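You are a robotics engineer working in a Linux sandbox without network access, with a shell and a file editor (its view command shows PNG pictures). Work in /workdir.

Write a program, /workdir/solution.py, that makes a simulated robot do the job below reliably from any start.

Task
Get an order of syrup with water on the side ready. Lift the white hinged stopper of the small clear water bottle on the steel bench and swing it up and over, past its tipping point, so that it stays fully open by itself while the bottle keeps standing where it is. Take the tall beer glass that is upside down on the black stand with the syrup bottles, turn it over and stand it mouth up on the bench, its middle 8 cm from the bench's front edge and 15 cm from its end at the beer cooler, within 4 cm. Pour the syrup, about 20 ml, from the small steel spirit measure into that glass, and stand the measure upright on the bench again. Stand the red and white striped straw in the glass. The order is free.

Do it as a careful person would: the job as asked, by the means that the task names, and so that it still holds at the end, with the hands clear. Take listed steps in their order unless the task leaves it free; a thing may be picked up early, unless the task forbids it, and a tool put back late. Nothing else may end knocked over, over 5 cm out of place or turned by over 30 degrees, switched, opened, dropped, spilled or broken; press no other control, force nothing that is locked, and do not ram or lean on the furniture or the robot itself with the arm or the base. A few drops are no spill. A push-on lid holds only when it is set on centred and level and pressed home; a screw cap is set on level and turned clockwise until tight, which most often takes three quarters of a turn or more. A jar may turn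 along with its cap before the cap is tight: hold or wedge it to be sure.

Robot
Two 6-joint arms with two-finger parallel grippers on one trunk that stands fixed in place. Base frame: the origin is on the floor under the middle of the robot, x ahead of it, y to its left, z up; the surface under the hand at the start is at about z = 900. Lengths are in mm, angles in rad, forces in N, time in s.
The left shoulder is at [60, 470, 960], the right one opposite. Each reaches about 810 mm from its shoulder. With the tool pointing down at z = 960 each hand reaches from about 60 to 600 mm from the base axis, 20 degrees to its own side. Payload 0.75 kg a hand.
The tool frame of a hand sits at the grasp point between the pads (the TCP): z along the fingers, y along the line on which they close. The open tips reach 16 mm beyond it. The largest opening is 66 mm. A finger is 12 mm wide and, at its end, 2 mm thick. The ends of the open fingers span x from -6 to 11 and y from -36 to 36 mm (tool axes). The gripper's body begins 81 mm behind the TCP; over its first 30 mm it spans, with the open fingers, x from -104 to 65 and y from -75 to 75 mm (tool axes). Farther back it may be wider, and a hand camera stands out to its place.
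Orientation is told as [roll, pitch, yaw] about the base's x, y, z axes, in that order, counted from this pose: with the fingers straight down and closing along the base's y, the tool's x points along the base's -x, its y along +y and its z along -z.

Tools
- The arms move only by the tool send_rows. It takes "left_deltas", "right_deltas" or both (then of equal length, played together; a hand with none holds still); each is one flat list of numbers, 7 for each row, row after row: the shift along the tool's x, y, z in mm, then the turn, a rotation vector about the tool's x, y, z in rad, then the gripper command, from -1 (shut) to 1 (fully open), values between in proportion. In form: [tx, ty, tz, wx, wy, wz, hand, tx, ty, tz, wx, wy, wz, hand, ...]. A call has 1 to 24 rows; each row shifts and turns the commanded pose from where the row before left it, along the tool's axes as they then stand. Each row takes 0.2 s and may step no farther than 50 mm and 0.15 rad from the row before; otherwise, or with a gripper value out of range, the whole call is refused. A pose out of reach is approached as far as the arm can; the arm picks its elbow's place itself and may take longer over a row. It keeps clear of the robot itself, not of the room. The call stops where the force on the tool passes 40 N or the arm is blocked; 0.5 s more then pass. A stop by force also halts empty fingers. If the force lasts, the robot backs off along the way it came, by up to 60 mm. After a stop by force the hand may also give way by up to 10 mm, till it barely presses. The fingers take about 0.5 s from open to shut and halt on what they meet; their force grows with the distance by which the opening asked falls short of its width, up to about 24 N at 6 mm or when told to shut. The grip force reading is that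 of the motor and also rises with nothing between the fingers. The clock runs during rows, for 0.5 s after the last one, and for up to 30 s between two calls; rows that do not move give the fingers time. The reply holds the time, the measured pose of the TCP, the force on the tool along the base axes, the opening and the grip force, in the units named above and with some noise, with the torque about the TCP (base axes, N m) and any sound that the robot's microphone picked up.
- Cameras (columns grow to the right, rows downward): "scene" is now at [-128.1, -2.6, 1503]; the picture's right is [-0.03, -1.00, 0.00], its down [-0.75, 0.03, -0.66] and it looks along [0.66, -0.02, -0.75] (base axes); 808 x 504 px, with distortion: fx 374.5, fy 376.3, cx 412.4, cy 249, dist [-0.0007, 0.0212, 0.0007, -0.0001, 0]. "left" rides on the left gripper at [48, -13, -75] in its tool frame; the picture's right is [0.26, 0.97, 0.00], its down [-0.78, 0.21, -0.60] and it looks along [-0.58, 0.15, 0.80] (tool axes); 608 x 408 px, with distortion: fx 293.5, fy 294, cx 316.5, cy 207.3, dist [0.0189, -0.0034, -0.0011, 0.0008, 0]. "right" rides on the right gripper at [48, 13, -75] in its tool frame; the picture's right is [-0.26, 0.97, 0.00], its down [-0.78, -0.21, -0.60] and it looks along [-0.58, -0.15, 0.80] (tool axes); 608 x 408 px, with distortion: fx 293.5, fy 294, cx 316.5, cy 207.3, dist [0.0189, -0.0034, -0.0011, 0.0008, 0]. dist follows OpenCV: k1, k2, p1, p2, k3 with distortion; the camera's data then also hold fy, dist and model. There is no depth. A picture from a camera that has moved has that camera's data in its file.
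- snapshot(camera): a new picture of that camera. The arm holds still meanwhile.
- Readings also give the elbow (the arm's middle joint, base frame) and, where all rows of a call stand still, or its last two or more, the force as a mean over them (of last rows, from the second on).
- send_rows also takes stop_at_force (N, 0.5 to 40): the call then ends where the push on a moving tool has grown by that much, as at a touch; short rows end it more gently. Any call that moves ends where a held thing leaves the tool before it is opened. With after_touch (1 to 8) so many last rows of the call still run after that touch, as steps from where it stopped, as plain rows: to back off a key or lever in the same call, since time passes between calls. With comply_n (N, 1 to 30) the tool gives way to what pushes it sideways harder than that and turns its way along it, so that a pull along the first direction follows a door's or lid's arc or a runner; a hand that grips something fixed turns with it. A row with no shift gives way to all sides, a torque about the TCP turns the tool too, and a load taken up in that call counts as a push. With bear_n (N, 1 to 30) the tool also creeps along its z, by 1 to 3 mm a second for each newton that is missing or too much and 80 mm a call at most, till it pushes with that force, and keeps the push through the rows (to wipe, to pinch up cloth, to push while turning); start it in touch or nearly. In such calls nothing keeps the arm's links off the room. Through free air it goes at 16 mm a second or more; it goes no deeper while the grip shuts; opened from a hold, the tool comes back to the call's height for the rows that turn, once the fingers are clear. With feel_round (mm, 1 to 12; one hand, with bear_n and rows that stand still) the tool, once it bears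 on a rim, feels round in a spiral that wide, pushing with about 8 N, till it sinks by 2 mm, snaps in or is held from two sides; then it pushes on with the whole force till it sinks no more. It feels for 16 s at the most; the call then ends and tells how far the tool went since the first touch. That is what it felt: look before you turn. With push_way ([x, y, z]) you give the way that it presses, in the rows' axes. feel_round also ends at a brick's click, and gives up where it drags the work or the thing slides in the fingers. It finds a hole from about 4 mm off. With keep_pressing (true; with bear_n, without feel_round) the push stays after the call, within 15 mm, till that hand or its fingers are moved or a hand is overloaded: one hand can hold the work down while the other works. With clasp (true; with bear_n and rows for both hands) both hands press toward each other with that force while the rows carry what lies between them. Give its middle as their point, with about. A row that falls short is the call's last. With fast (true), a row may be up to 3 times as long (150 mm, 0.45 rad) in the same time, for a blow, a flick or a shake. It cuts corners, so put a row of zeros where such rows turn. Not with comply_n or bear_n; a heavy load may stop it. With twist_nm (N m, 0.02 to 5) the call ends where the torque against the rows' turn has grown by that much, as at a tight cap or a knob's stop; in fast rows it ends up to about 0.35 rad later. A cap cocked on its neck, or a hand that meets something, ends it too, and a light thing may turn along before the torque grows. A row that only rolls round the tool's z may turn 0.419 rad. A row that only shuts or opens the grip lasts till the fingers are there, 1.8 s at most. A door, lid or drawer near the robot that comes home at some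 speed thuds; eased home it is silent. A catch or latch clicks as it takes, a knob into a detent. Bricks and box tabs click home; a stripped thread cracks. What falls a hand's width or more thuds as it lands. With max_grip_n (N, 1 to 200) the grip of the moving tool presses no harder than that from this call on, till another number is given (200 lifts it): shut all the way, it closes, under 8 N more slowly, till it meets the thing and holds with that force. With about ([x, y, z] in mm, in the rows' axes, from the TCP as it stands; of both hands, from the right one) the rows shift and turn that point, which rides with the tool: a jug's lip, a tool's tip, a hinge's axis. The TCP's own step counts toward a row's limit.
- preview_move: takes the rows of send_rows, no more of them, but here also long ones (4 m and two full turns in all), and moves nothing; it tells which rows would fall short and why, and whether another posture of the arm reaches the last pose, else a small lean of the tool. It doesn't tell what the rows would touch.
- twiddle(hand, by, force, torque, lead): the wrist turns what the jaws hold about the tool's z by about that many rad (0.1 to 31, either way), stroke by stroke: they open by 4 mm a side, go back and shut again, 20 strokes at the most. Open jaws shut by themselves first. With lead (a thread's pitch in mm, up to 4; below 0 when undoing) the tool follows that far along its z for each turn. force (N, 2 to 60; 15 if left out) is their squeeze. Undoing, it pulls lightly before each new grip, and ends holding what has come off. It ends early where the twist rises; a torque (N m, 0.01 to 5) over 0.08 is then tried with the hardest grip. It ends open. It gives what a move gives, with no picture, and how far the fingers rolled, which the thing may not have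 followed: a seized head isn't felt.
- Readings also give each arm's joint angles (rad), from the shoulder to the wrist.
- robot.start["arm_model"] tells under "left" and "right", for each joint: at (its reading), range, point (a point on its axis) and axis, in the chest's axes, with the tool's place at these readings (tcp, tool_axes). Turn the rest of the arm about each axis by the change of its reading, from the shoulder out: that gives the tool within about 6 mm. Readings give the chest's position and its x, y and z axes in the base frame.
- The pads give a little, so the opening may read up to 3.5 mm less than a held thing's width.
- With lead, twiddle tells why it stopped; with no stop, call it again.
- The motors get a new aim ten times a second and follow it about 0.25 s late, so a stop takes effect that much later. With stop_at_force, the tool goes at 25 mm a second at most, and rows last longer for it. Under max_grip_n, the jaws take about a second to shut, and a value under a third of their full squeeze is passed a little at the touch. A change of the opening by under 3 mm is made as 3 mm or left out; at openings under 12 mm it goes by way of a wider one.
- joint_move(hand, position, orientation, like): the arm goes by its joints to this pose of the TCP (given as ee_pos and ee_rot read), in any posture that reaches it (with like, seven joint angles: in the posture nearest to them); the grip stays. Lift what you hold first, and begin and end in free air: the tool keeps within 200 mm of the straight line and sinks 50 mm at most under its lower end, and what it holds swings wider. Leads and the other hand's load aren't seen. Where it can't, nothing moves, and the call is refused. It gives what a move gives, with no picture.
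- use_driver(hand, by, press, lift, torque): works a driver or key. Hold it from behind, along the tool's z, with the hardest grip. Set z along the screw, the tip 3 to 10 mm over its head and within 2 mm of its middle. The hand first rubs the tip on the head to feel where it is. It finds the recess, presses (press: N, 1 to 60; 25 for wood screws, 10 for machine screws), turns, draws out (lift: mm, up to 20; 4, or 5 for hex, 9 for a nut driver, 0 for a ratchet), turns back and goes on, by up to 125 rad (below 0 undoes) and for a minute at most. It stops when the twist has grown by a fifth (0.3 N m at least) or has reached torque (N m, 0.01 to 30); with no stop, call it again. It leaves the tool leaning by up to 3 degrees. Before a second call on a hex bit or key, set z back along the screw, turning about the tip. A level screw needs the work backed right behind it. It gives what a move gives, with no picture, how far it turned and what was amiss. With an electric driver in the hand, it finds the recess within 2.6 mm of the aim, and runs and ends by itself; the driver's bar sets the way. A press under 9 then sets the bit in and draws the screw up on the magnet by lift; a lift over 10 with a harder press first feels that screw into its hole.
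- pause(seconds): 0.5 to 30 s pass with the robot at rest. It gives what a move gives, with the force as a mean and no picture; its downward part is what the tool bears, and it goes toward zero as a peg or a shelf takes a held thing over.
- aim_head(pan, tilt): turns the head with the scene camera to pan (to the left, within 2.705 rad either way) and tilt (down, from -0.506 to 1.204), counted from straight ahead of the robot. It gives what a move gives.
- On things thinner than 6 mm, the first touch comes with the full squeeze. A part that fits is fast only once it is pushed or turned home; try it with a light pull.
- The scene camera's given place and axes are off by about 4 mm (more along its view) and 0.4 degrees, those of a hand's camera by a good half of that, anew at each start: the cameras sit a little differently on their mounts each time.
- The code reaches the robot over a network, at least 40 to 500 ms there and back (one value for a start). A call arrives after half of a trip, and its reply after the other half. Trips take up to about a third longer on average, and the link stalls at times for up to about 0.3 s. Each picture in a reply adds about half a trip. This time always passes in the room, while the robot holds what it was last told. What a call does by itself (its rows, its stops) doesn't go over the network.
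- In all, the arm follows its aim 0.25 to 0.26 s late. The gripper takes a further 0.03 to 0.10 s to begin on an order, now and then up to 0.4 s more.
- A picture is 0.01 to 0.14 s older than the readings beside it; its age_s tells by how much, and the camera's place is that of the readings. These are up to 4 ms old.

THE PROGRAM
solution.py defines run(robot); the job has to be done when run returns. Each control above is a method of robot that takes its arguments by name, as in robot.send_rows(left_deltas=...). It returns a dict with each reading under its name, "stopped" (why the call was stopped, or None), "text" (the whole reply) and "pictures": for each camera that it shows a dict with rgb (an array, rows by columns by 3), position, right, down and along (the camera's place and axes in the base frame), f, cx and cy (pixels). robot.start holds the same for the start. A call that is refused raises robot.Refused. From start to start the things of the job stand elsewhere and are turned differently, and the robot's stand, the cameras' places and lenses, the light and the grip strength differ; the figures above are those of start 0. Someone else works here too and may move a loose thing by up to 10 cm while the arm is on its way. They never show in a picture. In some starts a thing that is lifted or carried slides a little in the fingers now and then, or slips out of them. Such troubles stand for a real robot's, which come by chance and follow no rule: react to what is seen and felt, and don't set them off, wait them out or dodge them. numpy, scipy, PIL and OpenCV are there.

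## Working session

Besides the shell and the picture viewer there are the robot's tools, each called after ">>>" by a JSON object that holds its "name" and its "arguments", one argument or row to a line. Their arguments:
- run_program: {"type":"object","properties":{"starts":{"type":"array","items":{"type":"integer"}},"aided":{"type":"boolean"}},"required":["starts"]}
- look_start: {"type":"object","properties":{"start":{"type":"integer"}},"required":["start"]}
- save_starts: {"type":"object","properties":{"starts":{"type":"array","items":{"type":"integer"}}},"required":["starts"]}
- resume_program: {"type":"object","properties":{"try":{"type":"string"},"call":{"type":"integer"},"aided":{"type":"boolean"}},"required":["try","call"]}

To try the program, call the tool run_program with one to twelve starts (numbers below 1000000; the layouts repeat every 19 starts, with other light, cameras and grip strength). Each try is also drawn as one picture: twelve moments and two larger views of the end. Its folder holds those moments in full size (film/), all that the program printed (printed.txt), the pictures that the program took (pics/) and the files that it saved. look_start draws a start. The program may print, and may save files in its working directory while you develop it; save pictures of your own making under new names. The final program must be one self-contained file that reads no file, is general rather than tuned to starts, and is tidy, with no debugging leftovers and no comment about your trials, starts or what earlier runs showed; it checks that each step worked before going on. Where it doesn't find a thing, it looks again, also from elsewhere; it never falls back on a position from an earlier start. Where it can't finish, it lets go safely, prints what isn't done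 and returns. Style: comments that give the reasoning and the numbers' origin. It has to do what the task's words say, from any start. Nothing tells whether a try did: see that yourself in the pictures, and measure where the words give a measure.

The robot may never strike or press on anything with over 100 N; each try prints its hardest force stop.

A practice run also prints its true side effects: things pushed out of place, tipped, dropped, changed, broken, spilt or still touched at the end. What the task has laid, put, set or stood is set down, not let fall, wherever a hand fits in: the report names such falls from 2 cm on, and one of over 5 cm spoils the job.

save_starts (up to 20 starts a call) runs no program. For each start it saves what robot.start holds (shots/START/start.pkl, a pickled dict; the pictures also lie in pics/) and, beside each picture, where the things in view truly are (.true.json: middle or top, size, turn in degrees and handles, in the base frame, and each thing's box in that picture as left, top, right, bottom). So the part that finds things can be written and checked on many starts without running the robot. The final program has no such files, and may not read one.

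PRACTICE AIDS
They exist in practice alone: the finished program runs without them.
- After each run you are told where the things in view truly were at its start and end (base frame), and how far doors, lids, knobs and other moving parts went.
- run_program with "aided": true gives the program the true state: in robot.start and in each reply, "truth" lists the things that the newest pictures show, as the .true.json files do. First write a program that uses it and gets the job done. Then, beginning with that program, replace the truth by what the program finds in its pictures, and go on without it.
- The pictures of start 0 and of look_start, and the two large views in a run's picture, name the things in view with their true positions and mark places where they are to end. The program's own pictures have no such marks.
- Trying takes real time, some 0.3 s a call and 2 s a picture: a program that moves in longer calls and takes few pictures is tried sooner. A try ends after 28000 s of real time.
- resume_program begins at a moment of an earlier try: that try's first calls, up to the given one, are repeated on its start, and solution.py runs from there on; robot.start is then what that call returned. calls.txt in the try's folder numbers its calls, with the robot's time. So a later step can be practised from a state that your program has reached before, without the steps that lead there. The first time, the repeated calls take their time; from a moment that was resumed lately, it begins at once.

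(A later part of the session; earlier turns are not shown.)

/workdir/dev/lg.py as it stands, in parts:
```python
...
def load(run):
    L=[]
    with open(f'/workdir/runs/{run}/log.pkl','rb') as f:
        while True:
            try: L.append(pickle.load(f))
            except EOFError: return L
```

```bash
cd /workdir/dev/parts; cat f_job.py g_stopper.py h_glass.py; cd ..; cat logger.py t2.py t3.py cache.py rp.py kin.py k1.py g13.py build.py mont.py vp.py
```

```text
# --- The job -------------------------------------------------------------------------------

# Poses for calibrating, as (place from the bench's corner, yaw, down, roll): they all show the
# bare front of the bench, and between them every joint swings by a radian or so.
SURVEY = {
    "left": [((-80, -20, 210), -70, 40, -75), ((130, -30, 260), -100, 40, -105), ((100, -110, 200), -100, 40, -15),
             ((0, -150, 220), -50, 75, 60), ((-10, -120, 230), -20, 80, 0), ((-70, -180, 230), -40, 20, 165)],
    "right": [((20, -730, 170), 40, 30, -135), ((130, -560, 260), 100, 20, 105), ((60, -520, 200), 30, 85, 0),
              ((-20, -460, 220), -20, 50, 0), ((-60, -420, 170), 40, 40, -75)],
}
# Where an idle hand waits: off the bench, and out of the scene camera's line of sight.
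PARKING = {"left": ((200, 330, 1130), -10, 45, 0), "right": ((280, -440, 1130), 10, 45, 0)}


def around(place, reach):
    return place + level_grid(-reach, reach + 1, -reach, reach + 1, 3.0, 0.0).reshape(-1, 3)


class Job:
    """The arms, the cameras and the room, and where the things were seen last."""

    def __init__(self, robot):
        self.robot = robot
        self.arms = {side: Arm(robot, side) for side in ("left", "right")}
        self.left, self.right = self.arms["left"], self.arms["right"]
        self.eyes = Eyes(robot, self.arms)
        self.corner = self.room = self.hinge = self.swing = self.measure = self.glass = None

    def survey(self):
        self.robot.aim_head(pan=0.1, tilt=0.8)
        views = [self.eyes.take("scene")]
        self.map_room(views, 15)
        self.eyes.calibration = calibration = Calibration(self.arms, views[0], self.corner)
        for side, arm in self.arms.items():
            arm.jump(arm.joints)
            for place, *angles in SURVEY[side]:
                postures = [j for j in arm.postures(self.corner + place, aim(*angles)) if j[4] > 0.3]
                if postures:
                    self.room.travel(arm, postures[0])
                    views.append(self.eyes.take(side))
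                    calibration.add(views[-1])
        self.map_room([calibration.correct(view) for view in views], 0)

    def map_room(self, views, margin):
        self.corner = find_corner(views[0])
        self.room = Room(self.corner, self.arms)
        self.hinge, score = find_hinge(views, self.corner)
        self.swing = find_swing(views, self.hinge)
        self.measure, score2 = MEASURE.find(views, self.bench_places())
        mouth, score3 = GLASS.find(views[:1], self.stand_places(), -UP)
        self.glass = mouth - GLASS.height * UP
        print('map', self.corner, self.hinge, score, self.swing, self.measure, score2, self.glass, score3)
        self.room.put("bottle", self.hinge, 35 + margin, 165)
        self.room.put("neck", self.hinge, 24 + margin, 266)
        self.room.put("measure", self.measure, 21 + margin, MEASURE.height)
        self.room.put("glass", self.glass, 30 + margin, GLASS.height)

    def bench_places(self):
        return self.corner + level_grid(10, 380, -600, -10, 3.0, 0.0).reshape(-1, 3)

    def stand_places(self):
        return self.corner + level_grid(235, 400, 85, 230, 3.0, GLASS.height).reshape(-1, 3)

    def reach(self, arm, place, tool):
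        merit, path = self.room.rate(arm, [(place, tool)], arm.gap)
        if merit < 3:
            raise Trouble(f"the {arm.side} arm can't get to {np.round(place)}")
        self.room.travel(arm, path[0])

    def park(self, arm):
        place, *angles = PARKING[arm.side]
        self.reach(arm, np.array(place, float), aim(*angles))


def pick_best(options, need, what):
    """Of options that begin with their merit, the best without it."""
    merit, *rest = max(options, key=lambda option: option[0], default=(-np.inf,))
    print('   plan', what, 'merit %.1f' % merit)
    if merit < need:
        raise Trouble(f"there is no clear way to {what}")
    return rest


def yaw_of(way):
    return np.degrees(np.arctan2(way[1], way[0]))


def back(pose, distance):
    """A pose drawn back along its fingers."""
    return pose[0] - distance * pose[1][:, 2], pose[1]


def raised(pose, height):
    return pose[0] + height * UP, pose[1]


# --- The stopper ---------------------------------------------------------------------------

BOTTLE = ("bottle", "neck", "stopper")


def pushing_pose(job, angle, slant):
    """The shut right fingers lie across the back of the dome, which is at this opening angle.

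    They come along the hinge from the right, or slanted from the front where the reach is short.
    The TCP is 19 behind the dome's axis (13 for the dome, 6 for the finger) and at its height,
    and the tips reach 10 past its middle.
    """
    frame, tool = swung(job.swing, angle), aim(yaw_of(job.swing) - 90 - slant, 0, 180)
    return job.hinge + frame @ (51 * UP - 19 * job.swing - 6 * tool[:, 2]), frame @ tool


def holding_pose(job, slant):
    """The left fingers hold the neck 22 under the hinge, clear of the stopper's first 70 degrees."""
    tool = aim(yaw_of(job.swing) + 90 + slant, 5)
    return job.hinge - 22 * UP - 3 * tool[:, 2], tool


def open_stopper(job):
    left, right, room = job.left, job.right, job.room
    options = []
    for slant in (25, 15, 35):
        hold = holding_pose(job, slant)
        merit, path = room.rate(left, [back(hold, 80), hold], FULL_GAP, BOTTLE + ("other arm",))
        options.append((merit - abs(slant - 25) / 5, slant, path))
    hold_slant, hold_path = pick_best(options, 8, "hold the bottle")
    options = []
    for slant in (0, 10, 20, 30):
        poses = [pushing_pose(job, angle, slant) for angle in range(-25, 136, 20)]
        merit, path = room.rate(right, [back(poses[0], 70)] + poses + [back(poses[-1], 70)], 0, BOTTLE + ("other arm",))
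        if path:  # a nearly straight elbow trails and sags more
            options.append((merit - slant / 5 - 30 * max(0.0, 0.8 - np.min(path, 0)[2]), slant, path))
    slant, push_path = pick_best(options, 8, "push the stopper")
    print('   slants', hold_slant, slant)

    room.travel(left, hold_path[0])
    room.travel(right, push_path[0])
    views = [job.eyes.take(name) for name in ("scene", "left", "right")]
    hinge, score = find_hinge(views, job.corner)
    print('   hinge', hinge - job.hinge, score, [round(dome_scores([v], hinge[None], UP[None])[0], 2) for v in views])
    job.hinge = hinge

    hold = holding_pose(job, hold_slant)
    right.set_gap(0)
    left.go(*back(hold, 50))
    left.go(*hold, speed=40)
    gap = left.set_gap(0, 15, 5)
    print('   neck', gap)
    right.go(*back(pushing_pose(job, -25, slant), 40))
    right.line(*pushing_pose(job, -25, slant), 40)
    right.line(*pushing_pose(job, -10, slant), 25)
    right.sweep([pushing_pose(job, angle, slant) for angle in -10 + 65 * ease(24)], learn=0)
    left.set_gap(FULL_GAP, wait=3)
    left.line(*back(hold, 80), 50)
    right.sweep([pushing_pose(job, angle, slant) for angle in 55 + 74 * ease(24)], learn=0)
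    right.line(*pushing_pose(job, 112, slant), 25)
    right.line(*back(pushing_pose(job, 112, slant), 80), 60)
    right.set_gap(FULL_GAP, wait=3)
    views = [job.eyes.take(name) for name in ("scene", "left", "right")]
    print('   opening', find_opening(views, job.hinge, job.swing), [find_opening([v], job.hinge, job.swing) for v in views])
    room.put("stopper", job.hinge + 32 * job.swing, 24, 212, 165)
    job.park(right)


# --- The glass -----------------------------------------------------------------------------

GLASS_GOAL = np.array([80.0, -150.0, 0.0])  # from the bench's corner
GLASS_GRIP = 58.0  # from its base: there it is slim and straight, and near its centre of mass


def load_of(shape, foot, axis):
    """Balls that fill a round thing, from its foot and axis in tool axes."""
    heights = np.arange(0, shape.height + 1, shape.height / round(shape.height / 22))
    out = unit(cross(axis, EY))
    rings = [foot + h * axis + shape.radius(h) * (turn(axis * angle) @ out)
             for h in heights for angle in np.arange(8) * np.pi / 4]
    return np.c_[rings, np.zeros(len(rings))]


def stand_glass(job):
    arm, room = job.left, job.room
    # 1. look
    tool = aim(50, 35)
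    job.reach(arm, job.glass + 120 * UP - 110 * tool[:, 2], tool)
    views = [job.eyes.take("left")]
    base, score = GLASS.find(views, job.stand_places(), -UP)
    print('   first look', base - GLASS.height * UP - job.glass, score)
    options = []
    for yaw in range(10, 41, 5):
        grasp = base - GLASS_GRIP * UP, aim(yaw, -4)
        merit, path = room.rate(arm, [back(grasp, 90), grasp, raised(grasp, 20), raised(back(grasp, 110), 20)], 60, ("glass",))
        options.append((merit, grasp[1], path))
    tool, path = pick_best(options, 2, "take the glass")
    room.travel(arm, path[0])
    views.append(job.eyes.take("left"))
    base2, score = GLASS.find(views, around(base, 30), -UP)
    print('   second look', base2 - base, score, GLASS.find(views[1:], around(base, 30), -UP), arm.joints)
    grasp = base2 - GLASS_GRIP * UP, tool
    arm.set_gap(60)
    arm.go(*back(grasp, 55), within=1)
    job.eyes.take("left")
    arm.line(*grasp, 35)
    print('   at grasp', tool.T @ (arm.pose()[0] - grasp[0]))
    gap = arm.set_gap(0, wait=4)
    place, tool = arm.pose()
    foot, axis = tool.T @ (base2 - place) * [1, 0, 1], tool.T @ -UP
    arm.load = load_of(GLASS, foot, axis)
    del room.posts["glass"]
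    arm.line(*raised(grasp, 20), 40)
    job.eyes.take("left")
    arm.line(*raised(back(grasp, 110), 25), 80)
    print('   gap', gap, arm.gap, job.robot.T.get('tall beer glass'))
    job.eyes.take("left")
    _save(job)
    # 2. turn over
    over = job.corner + [-10, -30, 170]
    room.travel(arm, room.rate(arm, [(over, aim(10, 0))], arm.gap, near=arm.joints)[1][0])
    goal = job.corner + GLASS_GOAL
    tool = aim(0, 0, 180)
    tool = turn(cross(tool @ axis, UP)) @ tool
    pose = goal - tool @ foot, tool
    job.reach(arm, over, aim(10, 0, 180))
    job.eyes.take("left"); job.eyes.take("scene")
    job.reach(arm, *raised(pose, 45))
    job.eyes.take("left"); job.eyes.take("scene")
    print('   held', arm.gap, job.robot.T.get('tall beer glass'))
    arm.touch_down(*pose, 25)
    print('   down', arm.gap, job.robot.T.get('tall beer glass'))
    arm.set_gap(FULL_GAP, wait=3)
    arm.load = arm.load[:0]
    arm.line(*back(arm.pose(), 90), 60)
    views = [job.eyes.take("left"), job.eyes.take("scene")]
    job.glass, score = GLASS.find(views, around(goal, 60))
    print('   placed', job.glass - goal, score, [GLASS.find([v], around(goal, 60)) for v in views], job.robot.T.get('tall beer glass'))
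    room.put("glass", job.glass, 30, GLASS.height)
# ---- development only: logs every call, saves and loads states ----
import pickle as _pk, time, sys
np.set_printoptions(precision=2, suppress=True, linewidth=200)
class _Log:
    def __init__(s, robot, calls=0):
        s._r = robot; s.Refused = robot.Refused; s.start = robot.start; s.tag = ''; s.calls = calls; s.T = {}; s.last = None
        s._add('start', {}, robot.start)
    def _add(s, name, kw, r):
        e = dict(name=name, kw=kw, tag=s.tag, r={k: v for k, v in r.items() if k != 'text' or name in ('preview_move',) or r.get('stopped')})
        if 'pictures' in r:
            e['r']['pictures'] = {c: {k: v for k, v in p.items() if k != 'rgb'} for c, p in r['pictures'].items()}
        for t in r.get('truth', []): s.T[t['name']] = t
        if 'left_force' in r: s.last = r
        with open('log.pkl', 'ab') as f: _pk.dump(e, f)
    def __getattr__(s, name):
        def call(**kw):
            r = getattr(s._r, name)(**kw); s.calls += 1; s._add(name, kw, r); return r
        return call
class _P(_pk.Pickler):
    def persistent_id(s, o):
        if isinstance(o, type) and globals().get(o.__name__) is o and o.__module__ == __name__: return o.__name__
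        if isinstance(o, _Log): return 'robot'
def _save(job):
    with open('state_%d.pkl' % job.robot.calls, 'wb') as f: _P(f).dump((job, job.robot.T))
    print('saved at call', job.robot.calls)
def _load(robot, path):
    class U(_pk.Unpickler):
        def persistent_load(s, name): return robot if name == 'robot' else globals()[name]
    job, T = U(open(path, 'rb')).load(); robot.T = {**T, **robot.T}
    return job
def st(robot, arm):
    t = robot.T['swing stopper']; r = robot.last
    return f"now {t['now']} pivot {t['pivot']} axis {t['axis']} FR {np.array(r['right_force'])} FL {np.array(r['left_force'])} gap {r['right_finger_gap']} {r['left_finger_gap']}"
def run(robot):
    robot = _Log(robot, 47); job = _load(robot, '/workdir/runs/014_start0/state_47.pkl')
    R, L = job.right, job.left; robot.tag = 'look'
    P = np.array([451., -71.0, 1109])
    def pose(a):
        Q = turn(-EY * np.radians(a))
        tool = Q @ aim(90, 0, 180)
        return P + Q @ np.array([19, -6, 51.]), tool
    R.line(R.pose()[0] + [0, -50, 10]); R.set_gap(0)
    p, t = pose(-25); R.line(p + [0, -40, 0], t); R.line(p, t, 40)
    for a in (-15, -8, 0, 8, 16, 24, 40, 55):
        p, t = pose(a); R.line(p, t, 25, 0.4, learn=1.0 if a < 0 else 0.0)
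        if a in (0, 55): job.eyes.take('right')
        print(a, R.pose()[0] - p, st(robot, R))
    L.set_gap(66, 200, 3); print(st(robot, R))
    L.line(L.pose()[0] - 70 * L.pose()[1][:, 2], speed=50); print(st(robot, R)); _save(job)
    for a in (65, 75, 85, 95, 105, 115, 122, 129):
        p, t = pose(a); R.line(p, t, 25, 0.4, learn=0.5 if a < 110 else 0.0)
        if a in (85, 129): job.eyes.take('right')
        print(a, R.pose()[0] - p, st(robot, R))
        if robot.T['swing stopper']['now'] > 124.5 and a < 110: break
    p, t = pose(a - 15); R.line(p, t, 25, 0.4); print(st(robot, R))
    R.line(R.pose()[0] + [0, -70, 0], speed=50); job.eyes.take('right'); job.eyes.take('scene'); print(st(robot, R))
def run(robot):
    robot = _Log(robot)
    job = Job(robot); job.survey(); _save(job)
    robot.tag = 'stopper'; open_stopper(job); print(robot.T['swing stopper']); _save(job)
    robot.tag = 'glass'; stand_glass(job); _save(job)
# caches replays: views with calibrated cameras
from rp import *
import rp
class _P(pickle.Pickler):
    def persistent_id(s,o):
        if isinstance(o,Rob): return 'rob'
        if isinstance(o,type) and o.__name__ in ('View','Arm','Calibration','Eyes','Room','Replay') : return o.__name__
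class _U(pickle.Unpickler):
    def persistent_load(s,n): return Rob() if n=='rob' else globals()[n]
def replay(run,**kw):
    f=f'/tmp/rp_{run}.pkl'
    if os.path.exists(f): return _U(open(f,'rb')).load()
    R=Replay(run,**kw); _P(open(f,'wb')).dump(R); return R
# offline replay of a logged run: rebuilds arms, eyes, views
from off import *
import lg, os
class Rob:
    Refused=RuntimeError
class Replay:
    def __init__(s,run,calibrate=True,base=None):
        s.run=os.path.basename(sorted(glob.glob(f'/workdir/runs/{run}*'))[-1]); s.L=L=lg.load(s.run)
        files=sorted(glob.glob(f'/workdir/runs/{s.run}/pics/*.png'))
        s.files=files
        rob=Rob(); rob.start=dict(L[0]['r'])
        if base is None:
            for c in rob.start['pictures']: rob.start['pictures'][c]['rgb']=np.array(Image.open(f'/workdir/runs/{s.run}/pics/000_{c}.png').convert('RGB'))
            s.arms={k:Arm(rob,k) for k in('left','right')}; s.eyes=Eyes(rob,s.arms)
        else:
            s.arms=base.arms; s.eyes=base.eyes; s.eyes.robot=rob
        shots=[f for f in files if not os.path.basename(f).startswith('000')]
        n=sum(e['name']=='snapshot' for e in L); shots=shots[len(shots)-n:]
        s.views=[]; k=0; s.truth={}
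        for e in L:
            r=e['r']
            if 'left_joint angles' in r:
                for a in s.arms.values():
                    old=a.reading; a.read(r); a.wrench=np.r_[r[a.side+'_force'],r[a.side+'_torque']]
                    a.dirn=np.where(np.abs(a.reading-old)>0.005,np.sign(a.reading-old),getattr(a,'dirn',np.zeros(6)))
            for t in r.get('truth',[]): s.truth[t['name']]=t
            if e['name']=='snapshot':
                c=e['kw']['camera']; p=dict(r['pictures'][c]); p['rgb']=np.array(Image.open(shots[k]).convert('RGB'))
                rob.snapshot=lambda camera,p=p:{'pictures':{camera:p}}
                v=s.eyes.take(c); v.file=os.path.basename(shots[k]); v.tag=e['tag']; v.wrench=getattr(s.arms.get(c),'wrench',None); v.dirn=getattr(s.arms.get(c),'dirn',None); v.truth=dict(s.truth); v.gap=s.arms[c].gap if c!='scene' else None; k+=1; s.views.append(v)
                if calibrate and c=='scene' and s.eyes.calibration is None:
                    s.eyes.calibration=Calibration(s.arms,v,find_corner(v))
                elif calibrate and c!='scene' and s.eyes.calibration and e['tag'] in('','cal'): s.eyes.calibration.add(v)
        s.cal=s.eyes.calibration
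        if s.cal:
            for v in s.views: s.cal.correct(v)
def report(cal):
    for view,rays,sr,w in cal.matches:
        cal.correct(view); t=at_height(cal.scene.place,sr@cal.scene.axes.T,TOP)
        m=cal._misses(view.place,view.axes,rays,t,w)
        fit=least_squares(lambda v:cal._misses(view.place+v[3:],turn(v[:3])@view.axes,rays,t,w).ravel(),np.zeros(6),x_scale=[.01]*3+[3]*3)
        print(getattr(view,'file',''),len(rays),'rms %.2f free %.2f'%(np.sqrt((m**2).mean()),np.sqrt((fit.fun**2).mean())),'dpos',fit.x[3:],'drot',np.degrees(fit.x[:3]),view.joints)
def show(cal):
    v=cal.values*np.r_[1,1,1,57.3,57.3,57.3,np.tile([57.3]*6+[1]*3+[57.3]*6+[1]*3+[57.3]*3,2)]; print(v[:6]); print(v[6:27]); print(v[27:])
if __name__=='__main__':
    R=Replay(sys.argv[1]); report(R.cal); show(R.cal)
# offline kinematic stand-in: finders are replaced by the truth
import glob,pickle,sys,time,traceback
src=''.join(open(f).read() for f in sorted(glob.glob('/workdir/dev/parts/*.py')))
exec(compile(src,'solution','exec'))
from geo import start,truth
np.set_printoptions(precision=2,suppress=True,linewidth=200)
SAG[:]=0; PLAY[:]=0
def corner_of(i):
    bx,by,_=truth(i%19)['steel work bench']['top']; return np.array([bx-360,by+750,900.])
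def _save(job): pass
class Kin:
    Refused=RuntimeError
    def __init__(s,i):
        s.start=start(i); s.T=truth(i); s.A={k:Arm(s,k) for k in('left','right')}; s.q={k:a.reading.copy() for k,a in s.A.items()}
        s.gap={k:66. for k in s.A}; s.t=0; s.calls=0; s.last=s.reply(); s.width=None; s.floor=None
    def reply(s):
        r={'stopped':None}
        for k in s.A: r[k+'_joint angles']=np.insert(s.q[k],2,0); r[k+'_finger_gap']=s.gap[k]; r[k+'_force']=[0,0,0]
        s.calls+=1; s.t+=0.9; return r
    def aim_head(s,**k): return s.reply()
    def pause(s,seconds): s.t+=seconds; return s.reply()
    def send_rows(s,left_deltas=None,right_deltas=None,**o):
        k='left' if left_deltas else 'right'; a=s.A[k]; p,t=a.pose(s.q[k])
        for r in np.reshape(left_deltas or right_deltas,(-1,7)):
            assert np.linalg.norm(r[:3])<=50 and np.linalg.norm(r[3:6])<=.15
            p=p+t@r[:3]; t=t@turn(r[3:6]); q=a.solve(p,t,s.q[k]); assert q is not None; s.q[k]=q; s.t+=.2
            s.gap[k]=(r[6]+1)*33
            if r[6]==-1 and s.width: s.gap[k]=s.width(k,p)
        return s.reply()
    def joint_move(s,hand,position,orientation,like):
        s.q[hand]=np.delete(like,2); s.t+=1.2; return s.reply()
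    def snapshot(s,camera):
        p=dict(s.start['pictures'][camera]); p['rgb']=p['rgb'][::8,::8].copy(); s.t+=.5; s.calls+=1
        if camera!='scene':
            a=s.A[camera]; c,t=a.pose(s.q[camera]); p['position']=c+t@a.mount_place; p['right'],p['down'],p['along']=(t@a.mount_axes).T
        return {'pictures':{camera:p}}
def setup(i,shift=None):
    rob=Kin(i); T=rob.T; C=corner_of(i); G=globals()
    W=rob.W=dict(measure=np.r_[T['spirit measure']['centre'][:2],900.],base=np.r_[T['tall beer glass']['centre'][:2],1058.],glass=C+GLASS_GOAL,
       straw=np.array(T['paper straw']['centre'],float),way=heading(T['paper straw']['yaw']),hinge=np.array(T['swing stopper']['pivot'],float))
    G['find_corner']=lambda v:C
    G['find_hinge']=lambda v,c:(W['hinge'],.7); G['find_swing']=lambda v,h:-EX; G['find_opening']=lambda v,h,s:(125,.7)
    G['dome_scores']=lambda v,h,a:[.7]
    MEASURE.find=lambda v,f,a=UP:(W['measure'],.7)
    GLASS.find=lambda v,f,a=UP:(W['base'] if a[2]<0 else W['glass'],.7)
    G['find_lying_straw']=lambda v,c:(W['straw'],W['way'],.9)
    Calibration.add=lambda s,v:True; Calibration.count=lambda s,n:6
    Arm.touch_down=lambda s,p,t,b:(s.go(p+14*UP,t),s.line(p,t),True)[-1]
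    return rob
from kin import *
for i in map(int,sys.argv[1:]):
    rob=setup(i); print('== start',i); t=time.time()
    try:
        job=Job(rob); job.survey(); print(rob.t); open_stopper(job); print(rob.t); stand_glass(job); print(rob.t,rob.calls,'cpu',time.time()-t)
    except Trouble as e: print('TROUBLE',e)
from cache import *
for run in sys.argv[1:]:
    R=replay(run); print(run); report(R.cal); show(R.cal); print([v.file for v in R.views])
# usage: build.py [dev-tail.py]  -> writes /workdir/solution.py
import glob,sys
src=''.join(open(f).read() for f in sorted(glob.glob('/workdir/dev/parts/*.py')))
for f in sys.argv[1:]: src+='\n\n'+open(f).read()
open('/workdir/solution.py','w').write(src)
compile(src,'solution','exec'); print(len(src.splitlines()),'lines')
import sys,glob,os
from PIL import Image, ImageDraw
import numpy as np
def mont(files,out,cols=3,w=608,gamma=0.7):
    ims=[]
    for f in files:
        im=Image.open(f).convert('RGB'); im=im.resize((w,int(im.size[1]*w/im.size[0])),Image.LANCZOS)
        im=Image.fromarray((255*(np.array(im)/255.)**gamma).astype(np.uint8)); ImageDraw.Draw(im).text((4,4),os.path.basename(f),fill=(255,255,0)); ims.append(im)
    h=max(i.size[1] for i in ims); W=Image.new('RGB',(cols*w,h*((len(ims)+cols-1)//cols)))
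    for n,im in enumerate(ims): W.paste(im,((n%cols)*w,(n//cols)*h))
    W.save(out)
if __name__=='__main__':
    run,pat=sys.argv[1:3]; cols=int(sys.argv[3]) if len(sys.argv)>3 else 3; w=int(sys.argv[4]) if len(sys.argv)>4 else 608
    fs=[]
    for p in pat.split(','): fs+=sorted(glob.glob(f'/workdir/runs/{run}*/pics/{p}.png'))
    print([os.path.basename(f) for f in fs]); mont(fs,'/workdir/pics/a.png',cols,w)
from rp import *
def vplane(v,c,half,z0,z1,res=0.2,gamma=0.8,step=10,img=None):
    d=unit(np.r_[c[:2]-v.place[:2],0]); r=np.array([d[1],-d[0],0])
    s=np.arange(-half,half,res); z=np.arange(z1,z0,-res)
    g=np.r_[c[:2],0]+s[None,:,None]*r+z[:,None,None]*UP
    im=v.sample(v.rgb if img is None else img,g); im=(255*(im/255.)**gamma).astype(np.uint8)
    for zz in range(int(z0//step+1)*step,int(z1),step):
        y=int((z1-zz)/res); cv2.line(im,(0,y),(8,y),(255,255,0),1); cv2.putText(im,str(zz),(10,y+4),0,.35,(255,255,0),1)
    for ss in range(-int(half//10)*10,int(half),10):
        x=int((ss+half)/res); cv2.line(im,(x,0),(x,8 if ss else 20),(255,255,0),1)
    return im
```

View /workdir/start0/pics/000_scene.png

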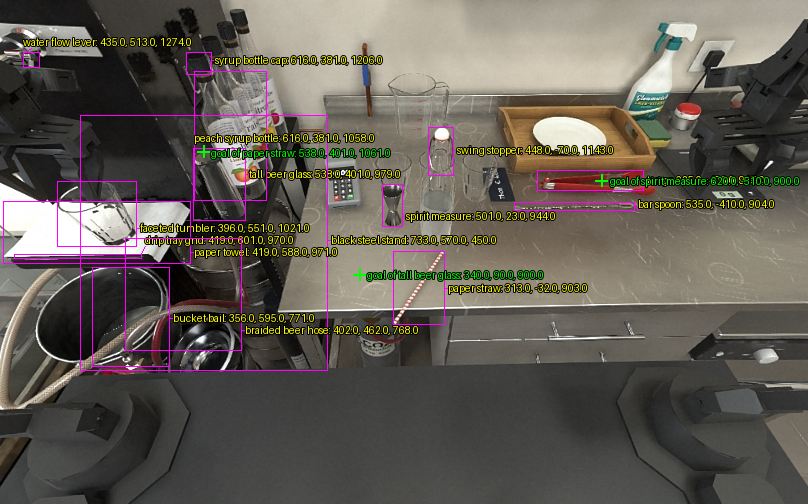

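```bash
cd /workdir/dev; python3 g13.py 016_start0 016_start3 016_start11 2>&1 | cut -c1-200; cat ../runs/016_start0/printed.txt | head -60
```

```text
016_start0
006_left.png 19 rms 1.07 free 0.27 dpos [-0.12 -1.    8.24] drot [0.04 1.28 0.81] [ 1.06 -0.8   2.29  0.18  0.79  1.08]
009_left.png 109 rms 0.97 free 0.27 dpos [-5.87  0.45  4.81] drot [ 0.37 -0.53  0.15] [0.32 0.03 1.44 0.84 1.54 0.45]
012_left.png 49 rms 0.35 free 0.21 dpos [-2.03  1.28 -0.6 ] drot [-0.15 -0.45  0.11] [ 0.52  0.06  1.66  0.91  1.22 -1.15]
015_left.png 12 rms 2.87 free 0.24 dpos [-12.29   4.42 -38.42] drot [-3.75 -2.04  0.2 ] [ 1.13  0.09  1.31 -0.04  1.52 -0.79]
018_left.png 17 rms 1.85 free 0.31 dpos [12.03  9.27  4.01] drot [-1.52  2.09 -0.6 ] [ 1.16  0.1   1.24 -0.12  1.7   0.81]
028_right.png 110 rms 0.20 free 0.16 dpos [ 0.71  0.13 -1.16] drot [0.11 0.   0.09] [-1.03 -0.65  2.44  1.02  1.6   2.09]
032_right.png 86 rms 0.20 free 0.18 dpos [0.18 0.25 0.04] drot [-0.01  0.04 -0.  ] [-0.12 -0.    1.68  1.25  1.78  0.09]
035_right.png 133 rms 0.26 free 0.22 dpos [ 0.41 -0.28 -0.22] drot [ 0.03 -0.    0.01] [ 0.63 -0.2   1.67  0.05  1.57  0.14]
038_right.png 202 rms 0.25 free 0.22 dpos [-0.16  0.47  0.33] drot [-0.01  0.02 -0.03] [ 1.38 -0.22  1.77 -0.63  1.67  1.72]
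042_right.png 64 rms 0.20 free 0.20 dpos [-0.01  0.13 -0.29] drot [ 0.02 -0.01 -0.01] [ 1.49 -0.57  2.31 -0.73  0.87 -0.13]
[-3.27 -2.73 -6.88  0.51  0.26  0.  ]
[ 0.25 -3.67 -0.11 -2.67 -0.35 -1.67 -0.24 -3.43 -4.03  1.03  2.94 -0.22  0.61 11.33  1.2  -2.92  0.15  7.85  0.83 -0.09 -0.02]
[ 0.39  0.01 -0.42 -3.59  1.33 -1.81  0.12  2.95  0.31 -0.47  0.27 -0.82  0.85 -1.16 -2.28 -0.77 -0.39  5.04  0.1  -0.04 -0.03]
['002_scene.png', '006_left.png', '009_left.png', '012_left.png', '015_left.png', '018_left.png', '022_left.png', '028_right.png', '032_right.png', '035_right.png', '038_right.png', '042_right.png', '
016_start3
005_left.png 96 rms 0.27 free 0.24 dpos [1.   0.31 0.01] drot [-0.06  0.1  -0.08] [ 0.08 -0.8   2.29  0.81  1.31  0.09]
009_left.png 127 rms 0.28 free 0.22 dpos [ 0.24  0.05 -0.5 ] drot [-0.04  0.04  0.05] [0.03 0.21 1.22 0.85 1.83 0.27]
012_left.png 62 rms 0.26 free 0.20 dpos [-0.18 -0.38  0.32] drot [ 0.06 -0.04 -0.03] [ 0.25  0.13  1.52  0.83  1.51 -1.33]
014_left.png 104 rms 0.26 free 0.22 dpos [0.21 0.17 0.6 ] drot [0.03 0.04 0.01] [ 0.85 -0.07  1.48 -0.03  1.52 -1.09]
017_left.png 93 rms 0.23 free 0.21 dpos [ 0.09 -1.17  0.42] drot [0.17 0.06 0.07] [ 0.86 -0.09  1.46 -0.13  1.67  0.49]
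021_left.png 211 rms 0.29 free 0.26 dpos [-0.05  0.66  0.45] drot [ 0.01  0.01 -0.06] [ 1.36 -0.52  2.27 -1.27  0.7  -1.47]
026_right.png 101 rms 0.17 free 0.16 dpos [-0.27 -0.12  0.64] drot [-0.06 -0.   -0.01] [-0.24 -0.69  2.46  1.06  0.92  2.5 ]
030_right.png 75 rms 0.25 free 0.22 dpos [-1.04 -0.06  0.41] drot [-0.03 -0.07 -0.08] [0.15 0.23 1.39 1.25 1.59 0.18]
033_right.png 130 rms 0.24 free 0.23 dpos [-0.1   0.52 -0.19] drot [-0.09 -0.04  0.  ] [0.74 0.19 1.19 0.01 1.69 0.17]
036_right.png 256 rms 0.23 free 0.23 dpos [ 0.45  0.14 -0.02] drot [-0.01  0.03 -0.04] [ 1.27  0.16  1.32 -0.67  1.7   1.52]
040_right.png 73 rms 0.20 free 0.19 dpos [ 0.47  0.3  -0.57] drot [ 0.03 -0.02  0.03] [ 1.3  -0.18  1.97 -0.7   0.73 -0.34]
[ 3.26 -3.89 -1.07 -0.3   0.05  0.65]
[-0.45  0.05 -0.23  2.24 -2.7   0.04 -0.41  0.24  1.39 -0.16  0.01  0.25  0.82 -0.54  0.06 -1.58 -0.93 -3.67  0.01  0.16  0.14]
[ 0.07  0.23  0.03 -1.42 -0.98  2.15 -0.01  0.18 -0.45 -0.02 -0.31  0.23  0.16  0.56 -1.02 -0.22  0.48 -3.4  -0.16  0.04  0.04]
['002_scene.png', '005_left.png', '009_left.png', '012_left.png', '014_left.png', '017_left.png', '021_left.png', '026_right.png', '030_right.png', '033_right.png', '036_right.png', '040_right.png', '
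016_start11
006_left.png 122 rms 0.27 free 0.25 dpos [ 0.06 -0.08  0.36] drot [ 0.05  0.   -0.02] [ 0.34 -0.64  2.21  0.74  1.06  0.23]
009_left.png 114 rms 0.25 free 0.24 dpos [ 0.19 -0.11 -0.54] drot [-0.04  0.04 -0.01] [0.13 0.36 1.   0.87 1.74 0.41]
012_left.png 72 rms 0.24 free 0.22 dpos [-0.08 -0.44 -1.02] drot [-0.08  0.04  0.05] [ 0.33  0.28  1.3   0.83  1.44 -1.19]
014_left.png 147 rms 0.26 free 0.24 dpos [-0.26 -0.26 -0.51] drot [-0.03 -0.01  0.02] [ 0.85  0.12  1.24 -0.02  1.51 -1.05]
017_left.png 81 rms 0.22 free 0.21 dpos [-0.47 -0.12 -0.4 ] drot [ 0.   -0.1   0.03] [ 0.87  0.1   1.21 -0.12  1.65  0.52]
021_left.png 229 rms 0.27 free 0.26 dpos [-0.3  -0.06  0.32] drot [0.02 0.02 0.03] [ 1.25 -0.33  2.13 -1.31  0.53 -1.41]
026_right.png 66 rms 0.26 free 0.25 dpos [-0.07 -0.31  0.99] drot [-0.06  0.07  0.01] [-0.43 -0.5   2.35  1.12  1.05  2.32]
030_right.png 57 rms 0.31 free 0.29 dpos [ 0.65 -0.06  0.59] drot [-0.05  0.01  0.07] [0.03 0.35 1.2  1.27 1.72 0.2 ]
033_right.png 104 rms 0.25 free 0.25 dpos [-0.24  0.33 -0.12] drot [-0.06 -0.03 -0.02] [0.58 0.19 1.18 0.03 1.71 0.04]
036_right.png 196 rms 0.29 free 0.28 dpos [-0.23 -0.25  0.45] drot [0.05 0.02 0.03] [ 1.14  0.05  1.46 -0.66  1.59  1.45]
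039_right.png 46 rms 0.21 free 0.20 dpos [-0.33  0.07 -1.35] drot [ 0.17 -0.05 -0.06] [ 1.1  -0.29  2.07 -0.54  0.63 -0.57]
[ 2.94 -6.07 15.65  0.07 -0.35 -0.04]
[-1.    0.31  0.09  1.85  0.49 -1.65  0.45  0.4   1.27 -0.07 -0.18 -0.12 -0.25 -0.65  0.44 -0.31  2.53  2.2   0.13  0.28  0.23]
[ 0.98  0.09 -0.28 -2.05 -1.67  1.86 -1.34 -0.07  0.25 -0.1   0.14 -0.03  0.74 -1.59 -0.57  1.97  1.2   4.74 -0.32  0.1   0.06]
['002_scene.png', '006_left.png', '009_left.png', '012_left.png', '014_left.png', '017_left.png', '021_left.png', '026_right.png', '030_right.png', '033_right.png', '036_right.png', '039_right.png', '
map [254. 235. 900.] [ 438.3  -71.  1109. ] 0.7545949137907098 [-1.   -0.07  0.  ] [488.6  21.6 900. ] 0.6746434322636005 [528.7 394.6 900. ] 0.5956058450648207
   travel left 1 need -3
   travel left 1 need 30
   travel left 1 need 30
   travel left 1 need 30
   travel left 1 need 30
   travel left 1 need 30
   travel right 1 need 30
   travel right 1 need 30
   travel right 1 need 30
   travel right 1 need 30
   travel right 1 need 30
map [264. 239. 900.] [ 458.4  -73.  1109. ] 0.43322171062938797 [-0.99  0.1   0.  ] [505.7  21.9 900. ] 0.251451160576479 [546.3 402.4 900. ] 0.6130390665908934
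saved at call 30
   plan hold the bottle merit 30.0
   plan push the stopper merit 30.0
   slants 25 0
   travel left 1 need 30
   travel right 3 need 30
   hinge [-0.4 -1.1  0. ] 0.4089962637932938 [np.float64(0.76), np.float64(0.06), np.float64(0.0)]
   neck 52.5
   opening (np.float64(134.0), np.float64(0.3001059611843949)) [(np.float64(139.0), np.float64(0.5904303343288512)), (np.float64(4.0), np.float64(0.11985665279288114)), (np.float64(115.0), np.float64(0.22773796896279366))]
   travel right 1 need 30
{'name': 'swing stopper', 'centre': [420.0, -73.0, 1088.0], 'handles': [[409.0, -71.0, 1082.0]], 'moves': 'turns', 'axis': [-0.13, -0.99, 0.0], 'pivot': [447.0, -76.0, 1109.0], 'now': 125.0, 'shut_open': [0.0, 125.0]}
saved at call 61
   travel left 1 need 26
   first look [-5.3  0.   0. ] 0.4807355772217701
   plan take the glass merit 4.6
   travel left 1 need 30
   second look [ 7.9 14.3  0. ] 0.4519145265283614 (array([ 549.6,  417.7, 1058. ]), np.float64(0.5957564615002385)) [ 0.78  0.34  2.07 -1.72  1.57  2.47]
   at grasp [-1.72 -5.01 -8.32]
   gap 45.8 45.8 {'name': 'tall beer glass', 'centre': [458.0, 342.0, 1000.0], 'size': [59.0, 59.0, 158.0], 'yaw': 75.0, 'tilt': 179, 'foot_top_z': [920.0, 1079.0]}
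saved at call 79
   travel left 1 need 14
   travel left 1 need 30
   travel left 1 need 19
   held 45.8 {'name': 'tall beer glass', 'centre': [331.0, 84.0, 1023.0], 'size': [59.0, 59.0, 158.0], 'yaw': -37.0, 'tilt': 3, 'foot_top_z': [942.0, 1104.0]}
   touch 4.0 6.93 [ 1.67 -0.35  2.93] [-0.6, 1.3, 8.7]
   down 45.8 {'name': 'tall beer glass', 'centre': [326.0, 79.0, 980.0], 'size': [59.0, 59.0, 158.0], 'yaw': -38.0, 'tilt': 1, 'foot_top_z': [900.0, 1060.0]}
   placed [-9.4 -6.8  0. ] 0.27195933828437124 [(array([351.9,  94.6, 900. ]), np.float64(0.2815703363345123)), (array([334.3,  82.3, 900. ]), np.float64(0.4325427856550455))] {'name': 'tall beer glass', 'centre': [327.0, 81.0, 979.0], 'size': [59.0, 59.0, 158.0], 'yaw': -38.0, 'tilt': 0, 'foot_top_z': [900.0, 1058.0]}
saved at call 99
```

```bash
cd /workdir/dev; ls ../runs; ls ../runs/016_start0/pics | grep png; cat off.py lg.py geo.py
```

```text
002_start1
003_start0
004_start0
005_start3
006_start3
007_start3
007_start8
008_start11
009_start0
010_start5
011_start0
011_start3
011_start7
012_start0
013_start0
014_start0
015_start0
016_start0
016_start11
016_start3
000_left.png
000_right.png
000_scene.png
002_scene.png
006_left.png
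009_left.png
012_left.png
015_left.png
018_left.png
022_left.png
028_right.png
032_right.png
035_right.png
038_right.png
042_right.png
053_scene.png
054_left.png
055_right.png
079_scene.png
080_left.png
081_right.png
086_left.png
088_left.png
096_left.png
101_left.png
103_left.png
108_left.png
109_scene.png
111_left.png
112_scene.png
124_left.png
125_scene.png
# offline harness
import glob,pickle,sys,time
src=''.join(open(f).read() for f in sorted(glob.glob('/workdir/dev/parts/*.py')))
exec(compile(src,'solution','exec'))
from geo import start,truth,loadpic,crop
from PIL import Image
np.set_printoptions(precision=2,suppress=True,linewidth=200)
class Fake:
    Refused=RuntimeError
    def __init__(s,i): s.start=start(i)
def corner_of(i):
    bx,by,_=truth(i%19)['steel work bench']['top']; return np.array([bx-360,by+750,900.])
import pickle,glob,sys
import numpy as np
def load(run):
    L=[]
    with open(f'/workdir/runs/{run}/log.pkl','rb') as f:
        while True:
            try: L.append(pickle.load(f))
            except EOFError: return L
import numpy as np, cv2, pickle, json
from PIL import Image
def cam_R(p):
    R=np.array([p['right'],p['down'],p['along']],float).T
    u,s,vt=np.linalg.svd(R); return u@vt
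def K(p): return np.array([[p['f'],0,p['cx']],[0,p.get('fy',p['f']),p['cy']],[0,0,1.]])
def proj(p,X):
    X=np.atleast_2d(np.asarray(X,float)); c=(X-np.asarray(p['position']))@cam_R(p)
    uv,_=cv2.projectPoints(c,np.zeros(3),np.zeros(3),K(p),np.asarray(p['dist'],float)); return uv[:,0]
def ray(p,uv):
    n=cv2.undistortPoints(np.asarray(uv,float).reshape(-1,1,2),K(p),np.asarray(p['dist'],float))[:,0]
    d=np.c_[n,np.ones(len(n))]@cam_R(p).T; return d/np.linalg.norm(d,axis=1)[:,None]
def onz(p,uv,z):
    d=ray(p,uv); o=np.asarray(p['position']); return o+d*((z-o[2])/d[:,2])[:,None]
def onx(p,uv,x):
    d=ray(p,uv); o=np.asarray(p['position']); return o+d*((x-o[0])/d[:,0])[:,None]
def ony(p,uv,y):
    d=ray(p,uv); o=np.asarray(p['position']); return o+d*((y-o[1])/d[:,1])[:,None]
def start(i): return pickle.load(open(f'/workdir/shots/{i}/start.pkl','rb'))
def truth(i):
    T={}
    for c in ('scene','left','right'):
        for t in json.load(open(f'/workdir/shots/{i}/pics/000_{c}.true.json'))['things']: T.setdefault(t['name'],t)
    return T
def loadpic(path):
    p=json.load(open(path.replace('.png','.json'))); p['rgb']=np.array(Image.open(path).convert('RGB')); return p
def crop(rgb,box,s,out,gamma=1.0,grid=0):
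    x0,y0,x1,y1=box
    im=cv2.resize(rgb[y0:y1,x0:x1],None,fx=s,fy=s,interpolation=cv2.INTER_CUBIC)
    im=(255*(im/255.)**gamma).astype(np.uint8)
    if grid:
        for x in range((x0//grid+1)*grid,x1,grid):
            X=int((x-x0+.5)*s); cv2.line(im,(X,0),(X,8),(255,255,0),1); cv2.putText(im,str(x),(X-10,20),0,.4,(255,255,0),1)
        for y in range((y0//grid+1)*grid,y1,grid):
            Y=int((y-y0+.5)*s); cv2.line(im,(0,Y),(8,Y),(255,255,0),1); cv2.putText(im,str(y),(10,Y+4),0,.4,(255,255,0),1)
    if out: Image.fromarray(im).save(out)
    return im
```

```bash
cd /workdir/dev; python3 mont.py 016_start0 '006_left,009_left,012_left,015_left,018_left,022_left' 3 608; ls -la ../runs/016_start0/pics/ | head -30; python3 - <<'E'
import lg
L=lg.load('016_start0')
import numpy as np
np.set_printoptions(precision=3,suppress=True,linewidth=200)
for i,e in enumerate(L[:20]):
    r=e['r']
    print(i,e['name'],r.get('time_s'),r.get('left_joint angles'),r.get('left_force'),r.get('stopped'), {c:(p.get('age_s'),p['position']) for c,p in r.get('pictures',{}).items()})
E
```

```text
['006_left.png', '009_left.png', '012_left.png', '015_left.png', '018_left.png', '022_left.png']
total 13096
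drwxr-xr-x 2 agent agent   4096 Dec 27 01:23 .
drwxr-xr-x 4 agent agent   4096 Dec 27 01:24 ..
-rw-r--r-- 1 agent agent    273 Jan  1  1970 000_left.json
-rw-r--r-- 1 agent agent 376190 Jan  1  1970 000_left.png
-rw-r--r-- 1 agent agent    277 Jan  1  1970 000_right.json
-rw-r--r-- 1 agent agent 335793 Jan  1  1970 000_right.png
-rw-r--r-- 1 agent agent    273 Jan  1  1970 000_scene.json
-rw-r--r-- 1 agent agent 599997 Jan  1  1970 000_scene.png
-rw-r--r-- 1 agent agent    274 Jan  1  1970 002_scene.json
-rw-r--r-- 1 agent agent 606095 Jan  1  1970 002_scene.png
-rw-r--r-- 1 agent agent    277 Jan  1  1970 006_left.json
-rw-r--r-- 1 agent agent 361605 Jan  1  1970 006_left.png
-rw-r--r-- 1 agent agent    274 Jan  1  1970 009_left.json
-rw-r--r-- 1 agent agent 352459 Jan  1  1970 009_left.png
-rw-r--r-- 1 agent agent    276 Jan  1  1970 012_left.json
-rw-r--r-- 1 agent agent 355790 Jan  1  1970 012_left.png
-rw-r--r-- 1 agent agent    278 Jan  1  1970 015_left.json
-rw-r--r-- 1 agent agent 346453 Jan  1  1970 015_left.png
-rw-r--r-- 1 agent agent    277 Jan  1  1970 018_left.json
-rw-r--r-- 1 agent agent 351905 Jan  1  1970 018_left.png
-rw-r--r-- 1 agent agent    279 Jan  1  1970 022_left.json
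-rw-r--r-- 1 agent agent 347478 Jan  1  1970 022_left.png
-rw-r--r-- 1 agent agent    279 Jan  1  1970 028_right.json
-rw-r--r-- 1 agent agent 351248 Jan  1  1970 028_right.png
-rw-r--r-- 1 agent agent    277 Jan  1  1970 032_right.json
-rw-r--r-- 1 agent agent 369556 Jan  1  1970 032_right.png
-rw-r--r-- 1 agent agent    275 Jan  1  1970 035_right.json
-rw-r--r-- 1 agent agent 342446 Jan  1  1970 035_right.png
-rw-r--r-- 1 agent agent    274 Jan  1  1970 038_right.json
0 start 0.0 [0.002, -0.335, 0.0, 1.587, -0.002, 1.901, 0.002] [-0.5, -0.3, 0.7] None {'scene': (0.095, array([-128.1,   -2.6, 1503. ])), 'right': (0.113, array([ 252.6, -457.6, 1234.6])), 'left': (0.116, array([ 253.7,  457.1, 1232.3]))}
1 aim_head 1.4 [0.002, -0.335, 0.0, 1.587, -0.002, 1.901, 0.002] [-1.2, -0.7, -0.9] None {}
2 snapshot None None None None {'scene': (0.104, array([-126. ,    8.2, 1507. ]))}
3 joint_move 3.7 [0.002, -0.335, 0.0, 1.587, -0.002, 1.901, 0.002] [0.0, -0.2, -1.5] None {}
4 send_rows 9.7 [1.061, -0.796, 0.0, 2.285, 0.176, 0.794, 1.084] [5.7, -6.7, 8.2] None {}
5 snapshot None None None None {'left': (0.102, array([ 108.2,  253.1, 1155.9]))}
6 send_rows 16.1 [0.319, 0.031, 0.0, 1.442, 0.84, 1.536, 0.454] [-16.7, 4.2, -11.4] None {}
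7 snapshot None None None None {'left': (0.118, array([ 347.4,  253.7, 1223.6]))}
8 send_rows 22.6 [0.525, 0.056, 0.0, 1.662, 0.913, 1.22, -1.15] [5.2, -2.1, 7.0] None {}
9 snapshot None None None None {'left': (0.101, array([ 342. ,  217.1, 1102.2]))}
10 send_rows 28.1 [1.133, 0.091, 0.0, 1.309, -0.037, 1.517, -0.784] [-6.6, 15.1, -11.9] None {}
11 snapshot None None None None {'left': (0.094, array([ 242.9,  149.3, 1173.8]))}
12 send_rows 34.1 [1.162, 0.099, 0.0, 1.239, -0.117, 1.705, 0.806] [-2.1, 7.8, -4.7] None {}
13 snapshot None None None None {'left': (0.103, array([ 181.1,  118.9, 1190.1]))}
14 send_rows 41.5 [1.518, -0.07, 0.0, 1.745, -0.929, 1.21, -0.602] [-0.2, -13.4, 3.1] None {}
15 send_rows 45.0 [1.682, -0.145, 0.0, 1.976, -1.306, 0.974, -1.258] [-1.9, -14.6, 3.1] None {}
16 snapshot None None None None {'left': (0.099, array([ 145.1,  104.3, 1184.1]))}
17 joint_move 47.4 [1.682, -0.147, 0.0, 1.979, -1.307, 0.974, -1.26] [-1.5, -14.5, 2.8] None {}
18 send_rows 53.2 [1.682, -0.148, 0.0, 1.983, -1.307, 0.974, -1.26] [-0.7, -10.3, 0.7] None {}
19 send_rows 56.7 [1.684, -0.15, 0.0, 1.983, -1.309, 0.972, -1.26] [-1.5, -8.4, -0.8] None {}
```

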